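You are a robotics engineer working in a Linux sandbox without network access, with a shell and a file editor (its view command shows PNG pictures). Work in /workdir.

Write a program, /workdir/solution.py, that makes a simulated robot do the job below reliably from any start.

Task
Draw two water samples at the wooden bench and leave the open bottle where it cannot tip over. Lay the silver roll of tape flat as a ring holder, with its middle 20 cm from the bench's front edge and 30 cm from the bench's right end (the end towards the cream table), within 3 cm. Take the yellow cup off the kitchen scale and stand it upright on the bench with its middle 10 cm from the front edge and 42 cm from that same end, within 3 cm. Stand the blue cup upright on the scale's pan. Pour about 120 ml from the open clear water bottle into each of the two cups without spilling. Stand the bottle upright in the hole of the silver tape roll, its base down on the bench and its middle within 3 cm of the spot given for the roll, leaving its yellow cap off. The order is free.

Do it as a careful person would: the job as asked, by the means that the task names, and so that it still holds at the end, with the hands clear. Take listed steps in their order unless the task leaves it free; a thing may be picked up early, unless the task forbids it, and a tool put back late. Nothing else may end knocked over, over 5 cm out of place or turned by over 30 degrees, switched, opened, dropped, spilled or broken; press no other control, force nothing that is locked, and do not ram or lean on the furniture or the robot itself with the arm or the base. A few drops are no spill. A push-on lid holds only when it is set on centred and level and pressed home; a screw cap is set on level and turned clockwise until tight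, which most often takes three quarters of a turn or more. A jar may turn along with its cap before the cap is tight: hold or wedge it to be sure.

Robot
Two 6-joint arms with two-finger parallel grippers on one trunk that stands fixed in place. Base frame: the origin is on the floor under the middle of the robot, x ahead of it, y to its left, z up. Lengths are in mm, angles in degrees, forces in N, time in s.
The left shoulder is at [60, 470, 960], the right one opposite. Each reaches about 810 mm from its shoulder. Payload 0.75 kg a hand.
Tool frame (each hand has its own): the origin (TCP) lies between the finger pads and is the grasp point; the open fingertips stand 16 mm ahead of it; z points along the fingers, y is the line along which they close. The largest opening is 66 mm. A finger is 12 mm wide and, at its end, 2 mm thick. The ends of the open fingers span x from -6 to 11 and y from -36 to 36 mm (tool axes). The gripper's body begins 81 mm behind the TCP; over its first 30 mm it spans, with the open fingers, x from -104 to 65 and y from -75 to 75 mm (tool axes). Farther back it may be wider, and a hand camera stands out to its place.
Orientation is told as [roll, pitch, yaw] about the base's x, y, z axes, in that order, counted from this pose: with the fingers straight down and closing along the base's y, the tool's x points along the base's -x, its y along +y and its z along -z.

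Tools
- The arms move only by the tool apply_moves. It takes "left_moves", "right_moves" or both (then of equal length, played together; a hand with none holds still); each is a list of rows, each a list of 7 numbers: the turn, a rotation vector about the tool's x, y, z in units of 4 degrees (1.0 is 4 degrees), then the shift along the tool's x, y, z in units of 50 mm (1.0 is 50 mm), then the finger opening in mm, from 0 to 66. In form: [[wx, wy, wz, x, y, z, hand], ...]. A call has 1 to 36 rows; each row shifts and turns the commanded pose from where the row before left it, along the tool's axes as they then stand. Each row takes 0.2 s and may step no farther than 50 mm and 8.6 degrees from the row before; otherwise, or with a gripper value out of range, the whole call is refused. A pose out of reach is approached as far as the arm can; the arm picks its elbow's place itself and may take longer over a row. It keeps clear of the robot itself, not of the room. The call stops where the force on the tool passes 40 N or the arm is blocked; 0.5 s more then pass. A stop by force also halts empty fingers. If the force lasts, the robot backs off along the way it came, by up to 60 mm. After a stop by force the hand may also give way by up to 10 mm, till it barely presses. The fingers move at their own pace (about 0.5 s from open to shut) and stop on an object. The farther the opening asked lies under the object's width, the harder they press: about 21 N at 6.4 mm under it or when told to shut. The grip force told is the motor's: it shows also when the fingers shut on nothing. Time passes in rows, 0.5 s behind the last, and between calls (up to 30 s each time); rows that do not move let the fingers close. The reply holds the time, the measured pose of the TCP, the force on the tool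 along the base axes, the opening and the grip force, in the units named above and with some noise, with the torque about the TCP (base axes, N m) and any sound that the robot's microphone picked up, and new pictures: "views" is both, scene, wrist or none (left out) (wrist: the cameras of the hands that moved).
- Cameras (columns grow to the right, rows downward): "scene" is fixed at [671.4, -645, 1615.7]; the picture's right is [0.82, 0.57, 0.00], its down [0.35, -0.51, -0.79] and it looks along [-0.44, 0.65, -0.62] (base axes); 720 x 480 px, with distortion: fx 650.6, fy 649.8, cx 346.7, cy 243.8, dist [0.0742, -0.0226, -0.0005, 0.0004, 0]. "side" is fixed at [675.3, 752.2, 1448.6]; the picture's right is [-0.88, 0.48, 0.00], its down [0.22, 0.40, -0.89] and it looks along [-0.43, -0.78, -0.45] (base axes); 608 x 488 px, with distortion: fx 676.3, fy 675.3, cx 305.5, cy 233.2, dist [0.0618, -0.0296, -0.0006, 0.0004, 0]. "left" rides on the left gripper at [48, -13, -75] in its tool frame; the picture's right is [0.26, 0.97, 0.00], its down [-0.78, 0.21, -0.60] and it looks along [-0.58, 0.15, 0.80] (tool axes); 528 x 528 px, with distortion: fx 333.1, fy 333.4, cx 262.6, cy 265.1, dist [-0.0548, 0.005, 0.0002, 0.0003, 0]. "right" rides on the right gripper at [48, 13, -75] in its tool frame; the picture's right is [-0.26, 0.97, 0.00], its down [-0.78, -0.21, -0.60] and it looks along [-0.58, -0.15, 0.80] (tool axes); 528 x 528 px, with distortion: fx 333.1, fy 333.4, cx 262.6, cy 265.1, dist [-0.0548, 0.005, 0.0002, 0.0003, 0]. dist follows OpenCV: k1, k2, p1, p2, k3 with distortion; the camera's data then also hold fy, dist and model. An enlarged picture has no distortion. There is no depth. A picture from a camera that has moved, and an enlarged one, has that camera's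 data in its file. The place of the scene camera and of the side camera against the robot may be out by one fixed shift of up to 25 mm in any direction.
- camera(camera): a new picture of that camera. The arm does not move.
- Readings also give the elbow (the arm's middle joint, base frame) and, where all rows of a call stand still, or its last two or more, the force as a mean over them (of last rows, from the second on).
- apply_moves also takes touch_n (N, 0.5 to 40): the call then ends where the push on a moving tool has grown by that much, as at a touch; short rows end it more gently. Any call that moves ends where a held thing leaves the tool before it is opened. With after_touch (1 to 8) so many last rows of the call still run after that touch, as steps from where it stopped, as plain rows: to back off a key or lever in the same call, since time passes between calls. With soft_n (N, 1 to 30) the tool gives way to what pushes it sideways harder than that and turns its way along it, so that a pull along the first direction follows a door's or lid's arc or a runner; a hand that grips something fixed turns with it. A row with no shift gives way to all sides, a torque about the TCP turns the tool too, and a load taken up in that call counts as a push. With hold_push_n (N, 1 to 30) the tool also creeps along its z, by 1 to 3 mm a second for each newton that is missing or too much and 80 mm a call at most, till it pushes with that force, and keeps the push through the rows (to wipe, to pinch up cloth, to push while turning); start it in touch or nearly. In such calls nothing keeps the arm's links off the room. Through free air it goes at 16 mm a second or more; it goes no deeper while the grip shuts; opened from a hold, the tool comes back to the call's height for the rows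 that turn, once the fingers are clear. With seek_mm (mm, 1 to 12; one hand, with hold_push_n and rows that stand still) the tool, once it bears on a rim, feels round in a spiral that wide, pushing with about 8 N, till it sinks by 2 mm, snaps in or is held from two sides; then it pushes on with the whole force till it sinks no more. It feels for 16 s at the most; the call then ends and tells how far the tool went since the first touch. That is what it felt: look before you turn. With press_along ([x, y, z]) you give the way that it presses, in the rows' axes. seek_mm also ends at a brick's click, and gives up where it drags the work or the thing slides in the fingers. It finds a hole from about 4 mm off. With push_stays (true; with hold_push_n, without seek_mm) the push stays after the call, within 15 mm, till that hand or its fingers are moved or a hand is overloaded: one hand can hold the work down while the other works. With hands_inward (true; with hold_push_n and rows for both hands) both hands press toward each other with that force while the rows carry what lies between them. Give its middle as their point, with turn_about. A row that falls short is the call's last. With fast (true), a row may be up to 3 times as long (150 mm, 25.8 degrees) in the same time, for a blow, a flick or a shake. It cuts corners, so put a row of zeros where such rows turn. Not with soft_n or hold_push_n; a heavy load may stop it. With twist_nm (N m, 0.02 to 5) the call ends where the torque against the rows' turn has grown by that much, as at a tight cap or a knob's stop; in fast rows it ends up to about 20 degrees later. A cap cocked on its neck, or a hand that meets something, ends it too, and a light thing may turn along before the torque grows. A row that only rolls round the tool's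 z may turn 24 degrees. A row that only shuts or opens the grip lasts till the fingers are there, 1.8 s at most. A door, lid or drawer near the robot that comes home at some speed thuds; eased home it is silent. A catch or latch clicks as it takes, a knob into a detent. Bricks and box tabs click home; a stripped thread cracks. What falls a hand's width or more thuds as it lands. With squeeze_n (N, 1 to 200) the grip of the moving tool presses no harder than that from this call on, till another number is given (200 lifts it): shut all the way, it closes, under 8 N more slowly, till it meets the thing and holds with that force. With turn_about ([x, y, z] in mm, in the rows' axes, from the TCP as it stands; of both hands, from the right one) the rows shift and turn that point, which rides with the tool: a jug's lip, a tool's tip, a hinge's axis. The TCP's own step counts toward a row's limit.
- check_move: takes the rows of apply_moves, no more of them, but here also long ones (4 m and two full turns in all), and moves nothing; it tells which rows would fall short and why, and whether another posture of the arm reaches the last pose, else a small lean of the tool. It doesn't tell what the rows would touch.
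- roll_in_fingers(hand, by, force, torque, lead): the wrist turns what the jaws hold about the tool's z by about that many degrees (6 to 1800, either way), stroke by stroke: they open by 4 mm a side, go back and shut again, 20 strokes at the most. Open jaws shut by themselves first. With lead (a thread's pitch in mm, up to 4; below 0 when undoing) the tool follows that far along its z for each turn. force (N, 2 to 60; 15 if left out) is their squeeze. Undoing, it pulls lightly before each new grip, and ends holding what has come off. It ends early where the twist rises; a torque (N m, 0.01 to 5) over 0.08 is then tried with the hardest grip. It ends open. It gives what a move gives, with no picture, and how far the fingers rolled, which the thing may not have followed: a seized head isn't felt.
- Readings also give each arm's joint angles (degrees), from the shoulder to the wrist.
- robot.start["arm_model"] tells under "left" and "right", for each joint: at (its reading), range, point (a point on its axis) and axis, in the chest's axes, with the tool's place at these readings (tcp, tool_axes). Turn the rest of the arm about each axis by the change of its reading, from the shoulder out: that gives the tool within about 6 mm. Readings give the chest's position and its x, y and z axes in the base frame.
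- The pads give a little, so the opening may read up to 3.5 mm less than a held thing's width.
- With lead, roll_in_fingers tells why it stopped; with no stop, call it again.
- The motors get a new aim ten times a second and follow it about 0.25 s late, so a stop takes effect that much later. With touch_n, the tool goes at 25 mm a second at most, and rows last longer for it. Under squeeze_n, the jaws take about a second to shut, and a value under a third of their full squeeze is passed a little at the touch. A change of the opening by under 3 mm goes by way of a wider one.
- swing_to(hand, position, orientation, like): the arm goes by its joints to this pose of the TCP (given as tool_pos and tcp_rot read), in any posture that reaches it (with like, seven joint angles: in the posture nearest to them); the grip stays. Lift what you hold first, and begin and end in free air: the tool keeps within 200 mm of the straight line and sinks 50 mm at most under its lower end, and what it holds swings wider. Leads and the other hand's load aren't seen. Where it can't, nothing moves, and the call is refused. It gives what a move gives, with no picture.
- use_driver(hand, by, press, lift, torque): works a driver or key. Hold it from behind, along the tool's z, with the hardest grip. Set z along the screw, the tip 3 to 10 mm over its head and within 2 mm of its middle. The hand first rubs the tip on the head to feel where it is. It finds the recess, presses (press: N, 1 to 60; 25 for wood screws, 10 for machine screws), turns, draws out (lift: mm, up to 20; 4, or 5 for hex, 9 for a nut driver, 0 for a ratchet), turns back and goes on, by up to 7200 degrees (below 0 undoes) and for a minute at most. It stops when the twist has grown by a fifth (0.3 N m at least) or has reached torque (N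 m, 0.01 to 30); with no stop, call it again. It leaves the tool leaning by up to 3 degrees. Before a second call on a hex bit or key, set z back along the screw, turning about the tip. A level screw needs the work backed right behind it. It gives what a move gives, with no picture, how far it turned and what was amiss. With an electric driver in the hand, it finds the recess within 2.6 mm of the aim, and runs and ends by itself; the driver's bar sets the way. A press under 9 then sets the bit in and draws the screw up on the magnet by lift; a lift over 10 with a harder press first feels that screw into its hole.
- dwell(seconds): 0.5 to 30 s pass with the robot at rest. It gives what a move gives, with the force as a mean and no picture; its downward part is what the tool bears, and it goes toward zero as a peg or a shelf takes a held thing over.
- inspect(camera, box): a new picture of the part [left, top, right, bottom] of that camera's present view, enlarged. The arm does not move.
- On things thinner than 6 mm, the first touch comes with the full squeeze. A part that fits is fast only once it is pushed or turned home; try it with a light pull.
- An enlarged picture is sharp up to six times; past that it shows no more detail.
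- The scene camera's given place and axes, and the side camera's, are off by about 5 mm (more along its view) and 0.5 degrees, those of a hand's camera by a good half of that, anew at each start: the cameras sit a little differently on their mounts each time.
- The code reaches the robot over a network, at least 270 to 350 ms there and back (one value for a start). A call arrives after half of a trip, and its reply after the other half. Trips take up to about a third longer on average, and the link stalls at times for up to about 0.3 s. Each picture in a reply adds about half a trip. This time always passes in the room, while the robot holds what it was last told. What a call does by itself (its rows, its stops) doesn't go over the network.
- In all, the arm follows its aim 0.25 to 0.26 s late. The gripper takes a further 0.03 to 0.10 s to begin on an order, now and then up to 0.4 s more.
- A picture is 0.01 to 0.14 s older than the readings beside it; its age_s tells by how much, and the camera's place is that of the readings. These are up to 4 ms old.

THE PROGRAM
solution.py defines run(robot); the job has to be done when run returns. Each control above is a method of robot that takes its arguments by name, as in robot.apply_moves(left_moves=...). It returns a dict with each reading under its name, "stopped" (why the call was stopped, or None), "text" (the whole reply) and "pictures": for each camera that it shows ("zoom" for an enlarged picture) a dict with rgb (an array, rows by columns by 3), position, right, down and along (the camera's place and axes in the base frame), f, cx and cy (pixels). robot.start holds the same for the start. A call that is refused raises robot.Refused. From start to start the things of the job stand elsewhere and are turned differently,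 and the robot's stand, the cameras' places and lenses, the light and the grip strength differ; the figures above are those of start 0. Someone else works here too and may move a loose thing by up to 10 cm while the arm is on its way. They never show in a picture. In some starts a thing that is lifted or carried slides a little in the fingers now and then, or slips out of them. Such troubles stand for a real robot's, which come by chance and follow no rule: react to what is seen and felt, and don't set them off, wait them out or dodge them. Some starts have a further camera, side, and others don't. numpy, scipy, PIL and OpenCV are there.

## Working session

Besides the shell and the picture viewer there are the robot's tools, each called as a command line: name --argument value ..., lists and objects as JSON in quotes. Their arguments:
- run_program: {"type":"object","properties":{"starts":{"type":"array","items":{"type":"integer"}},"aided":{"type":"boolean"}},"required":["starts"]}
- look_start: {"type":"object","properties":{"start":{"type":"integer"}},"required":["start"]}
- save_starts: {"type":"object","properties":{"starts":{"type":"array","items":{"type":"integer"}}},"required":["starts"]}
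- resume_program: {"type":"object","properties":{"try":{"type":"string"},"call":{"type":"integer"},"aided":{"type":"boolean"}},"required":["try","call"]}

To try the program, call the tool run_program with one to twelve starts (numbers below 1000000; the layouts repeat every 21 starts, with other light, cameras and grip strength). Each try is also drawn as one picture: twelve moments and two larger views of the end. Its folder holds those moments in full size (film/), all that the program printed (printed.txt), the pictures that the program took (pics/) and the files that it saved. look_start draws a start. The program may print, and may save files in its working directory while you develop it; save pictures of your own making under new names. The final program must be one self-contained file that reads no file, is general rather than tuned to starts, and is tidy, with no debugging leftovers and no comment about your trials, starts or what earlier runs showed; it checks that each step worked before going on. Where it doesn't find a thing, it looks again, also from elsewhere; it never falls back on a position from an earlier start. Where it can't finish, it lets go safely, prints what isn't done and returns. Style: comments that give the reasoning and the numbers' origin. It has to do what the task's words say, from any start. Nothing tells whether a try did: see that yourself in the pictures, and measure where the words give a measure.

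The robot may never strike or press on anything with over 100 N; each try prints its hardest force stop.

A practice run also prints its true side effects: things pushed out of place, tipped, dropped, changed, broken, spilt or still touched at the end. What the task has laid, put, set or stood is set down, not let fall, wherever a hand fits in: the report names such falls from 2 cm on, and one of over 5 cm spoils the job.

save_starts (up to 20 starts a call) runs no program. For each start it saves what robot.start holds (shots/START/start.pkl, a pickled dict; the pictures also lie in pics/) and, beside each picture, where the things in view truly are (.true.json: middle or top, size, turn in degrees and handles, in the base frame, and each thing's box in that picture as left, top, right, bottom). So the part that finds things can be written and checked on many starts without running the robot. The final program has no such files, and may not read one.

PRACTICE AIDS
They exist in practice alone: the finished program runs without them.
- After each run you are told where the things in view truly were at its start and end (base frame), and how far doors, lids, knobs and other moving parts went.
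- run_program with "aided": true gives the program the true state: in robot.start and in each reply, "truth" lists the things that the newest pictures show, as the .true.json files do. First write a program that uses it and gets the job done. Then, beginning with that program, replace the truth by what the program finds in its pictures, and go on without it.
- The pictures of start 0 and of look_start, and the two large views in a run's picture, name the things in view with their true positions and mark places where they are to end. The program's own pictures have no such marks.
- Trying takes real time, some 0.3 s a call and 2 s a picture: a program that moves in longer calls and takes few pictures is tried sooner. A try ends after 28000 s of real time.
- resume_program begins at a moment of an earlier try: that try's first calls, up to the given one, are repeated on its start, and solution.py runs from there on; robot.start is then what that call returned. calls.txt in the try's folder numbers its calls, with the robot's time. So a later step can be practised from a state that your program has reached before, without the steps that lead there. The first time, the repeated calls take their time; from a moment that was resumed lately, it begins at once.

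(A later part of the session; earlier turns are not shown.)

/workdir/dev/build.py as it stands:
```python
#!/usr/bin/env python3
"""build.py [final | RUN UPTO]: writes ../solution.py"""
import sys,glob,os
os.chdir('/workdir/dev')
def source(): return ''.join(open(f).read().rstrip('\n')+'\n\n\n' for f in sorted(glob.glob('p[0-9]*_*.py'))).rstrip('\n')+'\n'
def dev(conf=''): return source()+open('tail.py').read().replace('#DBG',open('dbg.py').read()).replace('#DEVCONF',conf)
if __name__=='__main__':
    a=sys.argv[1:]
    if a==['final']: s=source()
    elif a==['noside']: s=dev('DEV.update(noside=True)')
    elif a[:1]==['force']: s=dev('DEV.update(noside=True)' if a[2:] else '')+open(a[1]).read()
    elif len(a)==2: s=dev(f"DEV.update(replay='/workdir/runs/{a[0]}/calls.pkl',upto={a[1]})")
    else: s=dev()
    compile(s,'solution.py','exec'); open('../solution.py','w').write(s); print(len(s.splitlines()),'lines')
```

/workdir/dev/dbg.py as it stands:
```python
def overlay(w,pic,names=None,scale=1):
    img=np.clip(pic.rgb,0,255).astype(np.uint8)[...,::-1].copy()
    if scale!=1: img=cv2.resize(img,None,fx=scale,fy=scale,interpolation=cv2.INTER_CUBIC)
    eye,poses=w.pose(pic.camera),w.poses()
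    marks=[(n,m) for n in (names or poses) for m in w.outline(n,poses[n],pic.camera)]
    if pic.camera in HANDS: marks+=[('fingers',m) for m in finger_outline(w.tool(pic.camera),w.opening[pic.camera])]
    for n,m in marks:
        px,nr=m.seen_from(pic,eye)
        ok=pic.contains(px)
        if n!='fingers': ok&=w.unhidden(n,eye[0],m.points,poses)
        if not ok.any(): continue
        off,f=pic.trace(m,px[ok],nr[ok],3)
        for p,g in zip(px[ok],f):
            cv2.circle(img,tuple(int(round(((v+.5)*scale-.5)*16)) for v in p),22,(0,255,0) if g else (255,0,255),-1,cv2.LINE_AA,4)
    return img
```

run_program --starts '[443,447,449,458]' --aided true

```text
start 443: the program ran to its end; ended at 589 s after 356 calls; force stops 0; side effects: none; picture: runs/032_start443/film.png
truly, at the start (base frame, mm): duct tape middle [371.0, -276.0, 924.0], turned -105.0 degrees; side bench top top [573.0, 200.0, 900.0], turned -90.0 degrees; plastic cup middle [448.0, 20.0, 968.0], turned -90.0 degrees; plastic cup middle [290.0, -10.0, 950.0], turned -90.0 degrees; kitchen scale pan top [468.0, 20.0, 918.0], turned -90.0 degrees; full water bottle middle [515.0, -131.0, 1006.0], turned 85.0 degrees; force gauge power button middle [313.0, 341.0, 942.0], slid to -0.0 (shut 0.0, open 2.0); force gauge anvil middle [406.0, 323.0, 961.0], slid to -0.0 (shut 0.0, open 12.0); force gauge zero button middle [317.0, 291.0, 942.0], slid to -0.0 (shut 0.0, open 2.0); force gauge middle [370.0, 320.0, 924.0], turned -86.0 degrees; microfibre cloth middle [391.0, 649.0, 903.0]; bolt middle [540.0, 260.0, 909.0], turned -80.0 degrees; left side bench drawer middle [446.0, 529.0, 778.0], slid to 0.0 (shut 0.0, open 415.0); sponge middle [620.0, 359.0, 916.0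]; rechargeable cell middle [371.0, 145.0, 905.0], turned -86.0 degrees; rechargeable cell middle [416.0, 145.0, 905.0], turned -97.0 degrees
truly, at the end (base frame, mm): duct tape middle [438.0, -254.0, 924.0], turned -106.0 degrees; side bench top top [573.0, 200.0, 900.0], turned -90.0 degrees; plastic cup middle [346.0, -132.0, 950.0], turned -113.0 degrees; plastic cup middle [473.0, 21.0, 968.0], turned -72.0 degrees; kitchen scale pan top [468.0, 20.0, 918.0], turned -90.0 degrees; full water bottle middle [435.0, -254.0, 1006.0], turned 78.0 degrees; force gauge power button middle [313.0, 341.0, 942.0], slid to -0.0 (shut 0.0, open 2.0); force gauge anvil middle [406.0, 323.0, 961.0], slid to -0.0 (shut 0.0, open 12.0); force gauge zero button middle [317.0, 291.0, 942.0], slid to -0.0 (shut 0.0, open 2.0); force gauge middle [370.0, 320.0, 924.0], turned -86.0 degrees; microfibre cloth middle [391.0, 649.0, 903.0]; bolt middle [540.0, 260.0, 909.0], turned -80.0 degrees; left side bench drawer middle [446.0, 529.0, 778.0], slid to 0.0 (shut 0.0, open 415.0); rechargeable cell middle [371.0, 145.0, 905.0], turned -86.0 degrees; sponge middle [620.0, 359.0, 916.0]; rechargeable cell middle [416.0, 145.0, 905.0], turned -97.0 degrees
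truly, parts that move: force gauge power button slides from 0 (shut) to 2 (open) mm: -0 at the start, -0 to -0 on the way, -0 at the end; force gauge anvil slides from 0 (shut) to 12 (open) mm: -0 at the start, -0 to -0 on the way, -0 at the end; force gauge zero button slides from 0 (shut) to 2 (open) mm: -0 at the start, -0 to -0 on the way, -0 at the end; left side bench drawer slides from 0 (shut) to 415 (open) mm: 0 at the start, 0 to 0 on the way, 0 at the end; kitchen scale tare button slides from 0 (shut) to 2 (open) mm: -0 at the start, -0 to -0 on the way, -0 at the end; right side bench drawer slides from 0 (shut) to 415 (open) mm: 0 at the start, 0 to 0 on the way, 0 at the end; cell charger front contact spring slides from 0 (shut) to 5 (open) mm: -0 at the start, -0 to -0 on the way, -0 at the end; spray bottle trigger turns from 0 (shut) to 20 (open) degrees: -0 at the start, -0 to -0 on the way, -0 at the end
The yellow cup holds 116 ml.
The blue cup holds 118 ml.
The job is done.

start 447: the program ran to its end; ended at 568 s after 336 calls; force stops 0; side effects: none; picture: runs/032_start447/film.png
truly, at the start (base frame, mm): duct tape middle [372.0, -224.0, 924.0], turned -10.0 degrees; side bench top top [623.0, 250.0, 900.0], turned -90.0 degrees; plastic cup middle [498.0, 70.0, 968.0], turned -90.0 degrees; plastic cup middle [331.0, 29.0, 950.0], turned 101.0 degrees; kitchen scale pan top [518.0, 70.0, 918.0], turned -90.0 degrees; full water bottle middle [543.0, -77.0, 1006.0], turned 119.0 degrees; force gauge power button middle [363.0, 391.0, 942.0], slid to -0.0 (shut 0.0, open 2.0); force gauge zero button middle [367.0, 341.0, 942.0], slid to -0.0 (shut 0.0, open 2.0); force gauge anvil middle [456.0, 373.0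, 961.0], slid to -0.0 (shut 0.0, open 12.0); force gauge middle [420.0, 370.0, 924.0], turned -86.0 degrees; microfibre cloth middle [441.0, 699.0, 903.0]; rechargeable cell middle [421.0, 195.0, 905.0], turned -86.0 degrees; rechargeable cell middle [466.0, 195.0, 905.0], turned -97.0 degrees; lid middle [350.0, 150.0, 906.0], turned -90.0 degrees; bolt middle [590.0, 310.0, 909.0], turned -80.0 degrees; sponge middle [670.0, 409.0, 916.0]
truly, at the end (base frame, mm): duct tape middle [494.0, -202.0, 924.0], turned -13.0 degrees; side bench top top [623.0, 250.0, 900.0], turned -90.0 degrees; plastic cup middle [399.0, -72.0, 950.0], turned -90.0 degrees; plastic cup middle [521.0, 74.0, 968.0], turned 98.0 degrees; kitchen scale pan top [518.0, 70.0, 918.0], turned -90.0 degrees; full water bottle middle [493.0, -201.0, 1006.0], turned 110.0 degrees; force gauge power button middle [363.0, 391.0, 942.0], slid to -0.0 (shut 0.0, open 2.0); force gauge zero button middle [367.0, 341.0, 942.0], slid to -0.0 (shut 0.0, open 2.0); force gauge anvil middle [456.0, 373.0, 961.0], slid to -0.0 (shut 0.0, open 12.0); force gauge middle [420.0, 370.0, 924.0], turned -86.0 degrees; microfibre cloth middle [441.0, 699.0, 903.0]; rechargeable cell middle [421.0, 195.0, 905.0], turned -86.0 degrees; rechargeable cell middle [466.0, 195.0, 905.0], turned -97.0 degrees; lid middle [350.0, 150.0, 906.0], turned -90.0 degrees; bolt middle [590.0, 310.0, 909.0], turned -80.0 degrees; nut middle [590.0, 245.0, 904.0], turned -30.0 degrees
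truly, parts that move: force gauge power button slides from 0 (shut) to 2 (open) mm: -0 at the start, -0 to -0 on the way, -0 at the end; force gauge zero button slides from 0 (shut) to 2 (open) mm: -0 at the start, -0 to -0 on the way, -0 at the end; force gauge anvil slides from 0 (shut) to 12 (open) mm: -0 at the start, -0 to -0 on the way, -0 at the end; kitchen scale tare button slides from 0 (shut) to 2 (open) mm: -0 at the start, -0 to -0 on the way, -0 at the end; cell charger front contact spring slides from 0 (shut) to 5 (open) mm: -0 at the start, -0 to -0 on the way, -0 at the end; spray bottle trigger turns from 0 (shut) to 20 (open) degrees: -0 at the start, -0 to -0 on the way, -0 at the end; cell charger back contact spring slides from 0 (shut) to 5 (open) mm: -0 at the start, -0 to -0 on the way, -0 at the end
The yellow cup holds 119 ml.
Going back a step: the blue cup is not where it was.
The blue cup holds 122 ml.
The job is done.

start 449: the program ran to its end; ended at 529 s after 316 calls; force stops 0; side effects: none; picture: runs/032_start449/film.png
truly, at the start (base frame, mm): duct tape middle [304.0, -152.0, 924.0], turned -99.0 degrees; plastic cup middle [448.0, 120.0, 968.0], turned -90.0 degrees; plastic cup middle [284.0, 110.0, 950.0], turned 97.0 degrees; kitchen scale pan top [468.0, 120.0, 918.0], turned -90.0 degrees; full water bottle middle [510.0, -24.0, 1006.0], turned 44.0 degrees; force gauge power button middle [313.0, 441.0, 942.0], slid to -0.0 (shut 0.0, open 2.0); force gauge anvil middle [406.0, 423.0, 961.0], slid to -0.0 (shut 0.0, open 12.0); force gauge zero button middle [317.0, 391.0, 942.0], slid to -0.0 (shut 0.0, open 2.0); force gauge middle [370.0, 420.0, 924.0], turned -86.0 degrees;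 rechargeable cell middle [371.0, 245.0, 905.0], turned -86.0 degrees; rechargeable cell middle [416.0, 245.0, 905.0], turned -97.0 degrees; bolt middle [540.0, 360.0, 909.0], turned -80.0 degrees; lid middle [300.0, 200.0, 906.0], turned -90.0 degrees; microfibre cloth middle [391.0, 749.0, 903.0]; nut middle [540.0, 295.0, 904.0], turned -30.0 degrees; bolt middle [585.0, 340.0, 909.0], turned 20.0 degrees
truly, at the end (base frame, mm): duct tape middle [439.0, -150.0, 924.0], turned -102.0 degrees; plastic cup middle [349.0, -24.0, 950.0], turned -94.0 degrees; plastic cup middle [470.0, 121.0, 968.0], turned 115.0 degrees; kitchen scale pan top [468.0, 120.0, 918.0], turned -90.0 degrees; full water bottle middle [439.0, -150.0, 1006.0], turned 48.0 degrees; force gauge anvil middle [406.0, 423.0, 961.0], slid to -0.0 (shut 0.0, open 12.0); force gauge zero button middle [317.0, 391.0, 942.0], slid to -0.0 (shut 0.0, open 2.0); force gauge middle [370.0, 420.0, 924.0], turned -86.0 degrees; rechargeable cell middle [371.0, 245.0, 905.0], turned -86.0 degrees; rechargeable cell middle [416.0, 245.0, 905.0], turned -97.0 degrees; lid middle [300.0, 200.0, 906.0], turned -90.0 degrees; nut middle [540.0, 295.0, 904.0], turned -30.0 degrees; sponge middle [620.0, 459.0, 916.0]; nut middle [585.0, 275.0, 904.0], turned 70.0 degrees
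truly, parts that move: force gauge power button slides from 0 (shut) to 2 (open) mm: -0 at the start, -0 to -0 on the way, -0 at the end; force gauge anvil slides from 0 (shut) to 12 (open) mm: -0 at the start, -0 to -0 on the way, -0 at the end; force gauge zero button slides from 0 (shut) to 2 (open) mm: -0 at the start, -0 to -0 on the way, -0 at the end; kitchen scale tare button slides from 0 (shut) to 2 (open) mm: -0 at the start, -0 to -0 on the way, -0 at the end; right side bench drawer slides from 0 (shut) to 415 (open) mm: 0 at the start, 0 to 0 on the way, 0 at the end; spray bottle trigger turns from 0 (shut) to 20 (open) degrees: -0 at the start, -0 to -0 on the way, -0 at the end; cell charger back contact spring slides from 0 (shut) to 5 (open) mm: -0 at the start, -0 to -0 on the way, -0 at the end; cell charger front contact spring slides from 0 (shut) to 5 (open) mm: -0 at the start, -0 to -0 on the way, -0 at the end
The yellow cup holds 118 ml.
The blue cup holds 120 ml.
The job is done.

start 458: the program ran to its end; ended at 591 s after 361 calls; force stops 0; side effects: none; picture: runs/032_start458/film.png
truly, at the start (base frame, mm): duct tape middle [383.0, -208.0, 924.0], turned -79.0 degrees; plastic cup middle [498.0, 70.0, 968.0], turned -90.0 degrees; plastic cup middle [335.0, 28.0, 950.0], turned -90.0 degrees; kitchen scale pan top [518.0, 70.0, 918.0], turned -90.0 degrees; full water bottle middle [495.0, -76.0, 1006.0], turned 42.0 degrees; force gauge power button middle [363.0, 391.0, 942.0], slid to -0.0 (shut 0.0, open 2.0); force gauge zero button middle [367.0, 341.0, 942.0], slid to -0.0 (shut 0.0, open 2.0); force gauge anvil middle [456.0, 373.0, 961.0], slid to -0.0 (shut 0.0, open 12.0); force gauge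 middle [420.0, 370.0, 924.0], turned -86.0 degrees; microfibre cloth middle [441.0, 699.0, 903.0]; rechargeable cell middle [421.0, 195.0, 905.0], turned -86.0 degrees; lid middle [350.0, 150.0, 906.0], turned -90.0 degrees; rechargeable cell middle [466.0, 195.0, 905.0], turned -97.0 degrees; bolt middle [590.0, 310.0, 909.0], turned -80.0 degrees; sponge middle [670.0, 409.0, 916.0]; nut middle [590.0, 245.0, 904.0], turned -30.0 degrees
truly, at the end (base frame, mm): duct tape middle [498.0, -204.0, 924.0], turned -83.0 degrees; plastic cup middle [402.0, -68.0, 950.0], turned -93.0 degrees; plastic cup middle [521.0, 78.0, 968.0], turned -25.0 degrees; kitchen scale pan top [518.0, 70.0, 918.0], turned -90.0 degrees; full water bottle middle [497.0, -204.0, 1006.0], turned 16.0 degrees; force gauge power button middle [363.0, 391.0, 942.0], slid to -0.0 (shut 0.0, open 2.0); force gauge zero button middle [367.0, 341.0, 942.0], slid to -0.0 (shut 0.0, open 2.0); force gauge anvil middle [456.0, 373.0, 961.0], slid to -0.0 (shut 0.0, open 12.0); force gauge middle [420.0, 370.0, 924.0], turned -86.0 degrees; microfibre cloth middle [441.0, 699.0, 903.0]; rechargeable cell middle [421.0, 195.0, 905.0], turned -86.0 degrees; rechargeable cell middle [466.0, 195.0, 905.0], turned -97.0 degrees; bolt middle [590.0, 310.0, 909.0], turned -80.0 degrees; lid middle [350.0, 150.0, 906.0], turned -90.0 degrees; nut middle [590.0, 245.0, 904.0], turned -30.0 degrees
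truly, parts that move: force gauge power button slides from 0 (shut) to 2 (open) mm: -0 at the start, -0 to -0 on the way, -0 at the end; force gauge zero button slides from 0 (shut) to 2 (open) mm: -0 at the start, -0 to -0 on the way, -0 at the end; force gauge anvil slides from 0 (shut) to 12 (open) mm: -0 at the start, -0 to -0 on the way, -0 at the end; kitchen scale tare button slides from 0 (shut) to 2 (open) mm: -0 at the start, -0 to -0 on the way, -0 at the end; spray bottle trigger turns from 0 (shut) to 20 (open) degrees: -0 at the start, -0 to -0 on the way, -0 at the end; cell charger back contact spring slides from 0 (shut) to 5 (open) mm: -0 at the start, -0 to -0 on the way, -0 at the end; cell charger front contact spring slides from 0 (shut) to 5 (open) mm: -0 at the start, -0 to -0 on the way, -0 at the end
The yellow cup holds 116 ml.
The blue cup holds 122 ml.
The job is done.
```

```bash
cd /workdir/runs; grep -h ">> put\|choose_pinch" 032_start443/log.txt 032_start458/log.txt | cut -c1-100; for f in 016_start13 020_start57 024_start403 025_start412 026_start444 028_start453 028_start455 031_start506; do echo == $f; grep -B7 -m2 "MISHAP.*slipped\|STOPPED.*\(left the\|leaves\|slip\)" $f/log.txt | grep "move\|STOPPED\|grip\|TEXT\|MISHAP" | cut -c1-170; done; grep -h "STOPPED" 0[123]*/log.txt | sed -E 's/^ *[0-9]+ +[0-9]+s //; s/[0-9]+/N/g' | sort | uniq -c; grep -h TEXT 0[123]*/log.txt | sed -E 's/^ *[0-9]+ +[0-9]+s //; s/[0-9]+/N/g' | cut -c1-200 | sort | uniq -c
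```

```text
 13    36s >> put tape [bench,[200.00,300.00]]
 13    36s   choose_pinch -> [-1,88,31.28]
 43    83s >> put blue [bench,[70,445]]
 43    83s   choose_pinch -> [1,50,-64.30]
154   258s >> put blue [bench,[45,500]]
154   258s   choose_pinch -> [1,50,-50.90]
184   299s >> put yellow [bench,[100.00,420.00]]
190   309s   choose_pinch -> [-1,50,36.28]
224   366s >> put blue [scale,[18.00,0.00]]
224   366s   choose_pinch -> [1,50,-65.63]
 13    37s >> put tape [bench,[200.00,300.00]]
 13    37s   choose_pinch -> [-1,88,39.61]
 42    85s >> put blue [bench,[70,445]]
 42    85s   choose_pinch -> [1,58,-58.61]
154   261s >> put blue [bench,[45,500]]
154   261s   choose_pinch -> [1,58,-44.76]
187   308s >> put yellow [bench,[100.00,420.00]]
187   308s   choose_pinch -> [1,58,-27.50]
220   360s >> put blue [scale,[18.00,0.00]]
220   360s   choose_pinch -> [1,58,-58.68]
252   410s >> put blue [scale,[18.00,0.00]]
252   410s   choose_pinch -> [1,58,-24.67]
== 016_start13
 21    71s   move right [ 368. -227.  951.]y43d87 err[-0.3  0.3 -1.2] 0.3deg q[ 38   8 102   1  69  -9] F11
 25    79s   move right [ 482. -237.  953.]y9d87 err[-0.5  0.3 -6.7] 0.8deg q[29 23 77  0 77 -7] F9
 28    79s MISHAP right the roll has slipped
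132   285s   grip left 0 -> 4.6
133   287s   move left [ 482.   94. 1029.]y-53d57 err[1.3 2.  1. ] 1.0deg q[40 21 74  8 54 -9] F11
134   289s   move left [ 482.   94. 1029.]y-53d57 err[-3.4 -0.6 -5.1] 0.6deg q[40 20 74  9 55 -9] F13
135   291s   move left [ 482.   94. 1029.]y-53d57 err[0.1 0.9 0.7] 0.3deg q[40 21 74  8 54 -8] F9
138   291s MISHAP left the yellow cup has slipped
== 020_start57
 16    56s   move right [ 428. -177.  976.]y45d88 err[ 1.1 -0.   2.9] 0.7deg q[38 22 76  1 81 -5] F3
 17    58s   move right [ 428. -177.  976.]y45d88 err[ 0.7 -1.4  0.6] 0.5deg q[38 22 76  1 82 -5] F16
 18    61s   move right [ 428. -177.  934.]y45d88 err[ 0.   0.8 -2.2] 0.4deg q[38 23 82  1 74 -5] F6
 19    63s   grip right 0 -> 19.4
 20    65s   move right [ 428. -177.  952.]y51d88 err[-0.5  0.2 -0.9] 0.3deg q[38 22 80  1 77 -5] F12
 22    65s MISHAP right the roll has slipped
== 024_start403
 32    98s   move right [ 477. -226.  951.]y48d88 err[-2.6 -0.2 -5.1] 0.5deg q[29 26 74 -1 80 -4] F18
 34    98s MISHAP right the roll has slipped
== 025_start412
 39   113s   move right [ 479. -237.  950.]y33d89 err[-2.6 -1.9 -3.7] 0.6deg q[29 24 76  0 77 -7] F7
 42   113s MISHAP right the roll has slipped
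== 026_start444
110   272s   move right [ 517.  -66. 1018.]y34d4 err[-11.6  -0.6  -0.2] 1.5deg q[ 46  23 102  20 -36 -14] F11
111   274s   move right [ 517.  -66. 1018.]y34d4 err[-11.4  -0.6  -0.1] 1.4deg q[ 46  23 102  20 -36 -14] F7
112   276s   move right [ 517.  -66. 1018.]y34d4 err[-11.   -1.7  -0. ] 1.5deg q[ 46  23 102  20 -36 -14] F11
115   276s MISHAP right the bottle has slipped
235   516s   move right [ 307. -280. 1022.]y37d-3 err[13.6 -4.8  4.3] 3.4deg q[ 39  -8 168   2 -76   2] F11
238   516s MISHAP right the bottle has slipped
== 028_start453
 37    78s   move right [ 385. -268.  963.]y44d88 err[-0.5 -0.   1.5] 0.3deg q[ 30   6 101   4  74 -10] F13
 41    84s STOPPED stopped in row 14 (right hand): the held thing left the tool; the commanded pose is now the measured one
 43    87s   move right [ 484. -186.  982.]y9d88 err[ 0.2 -0.5  0.1] 0.2deg q[32 31 61  3 90 -8] F18
 46    87s MISHAP right the roll has slipped
== 028_start455
 25    59s   move right [ 356. -261.  934.]y43d88 err[-0.4 -1.2 -0.7] 0.5deg q[ 37   5 109  -4  65  -6] F7
 26    61s   grip right 0 -> 19.3
 27    63s   move right [ 357. -262.  951.]y35d88 err[ 0.1 -0.8  0.3] 0.4deg q[ 36   4 107  -4  68  -6] F12
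 30    63s MISHAP right the roll has slipped
== 031_start506
 75   142s   move right [ 513. -139. 1019.]y20d4 err[-10.9  -2.8   1.1] 1.0deg q[ 44  16 113  40 -45 -23] F5
 78   142s MISHAP right the bottle has slipped
      1 STOPPED stopped in row N (left hand): the force on the tool passed its limit at N N (the readings are from after the stop); the commanded pose is now the measured one
     11 STOPPED stopped in row N (right hand): the force on the tool passed its limit at N N (the readings are from after the stop); the commanded pose is now the measured one
      1 STOPPED stopped in row N (right hand): the held thing left the tool; the commanded pose is now the measured one
```

```bash
cd /workdir/dev; mkdir -p old033; cp p[0-9]*.py old033/; python3 build.py; cat stat.py
```

```text
2238 lines
import sys,re,glob,numpy as np
for d in sorted(glob.glob(f'/workdir/runs/{sys.argv[1]}_start*')):
    t=open(d+'/log.txt').read(); out=[d.split('/')[-1],'side' if 'side' in t else 'NOSIDE']
    for n in('tape','bottle','yellow','blue'):
        v=np.array([[float(x) for x in m.split()] for m in re.findall(n+r'@\[([^\]]*)\]',t)])
        if len(v): r=np.linalg.norm(v,axis=1); out.append(f'{n[0:2]}{r.min():.0f}-{r.max():.0f}')
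    F=[int(x) for x in re.findall(r' F(\d+)',t)]; out.append(f'Fmax{max(F)}')
    out.append('missed:'+','.join(f'{k}{t.count(chr(39)+k+chr(39))}' for k in('tape','bottle','yellow','blue','scale','bench') if chr(39)+k+chr(39) in t))
    out.append('swings%d'%t.count(' swing '))
    g=t.split('>> reach_round_bottle')[1].split('grip right 0')[0] if '>> reach_round_bottle' in t else ''
    out.append('lat '+' '.join(m.split()[1] for m in re.findall(r'err\[([^\]]*)\]',g)[4:]))
    print(*out)
```

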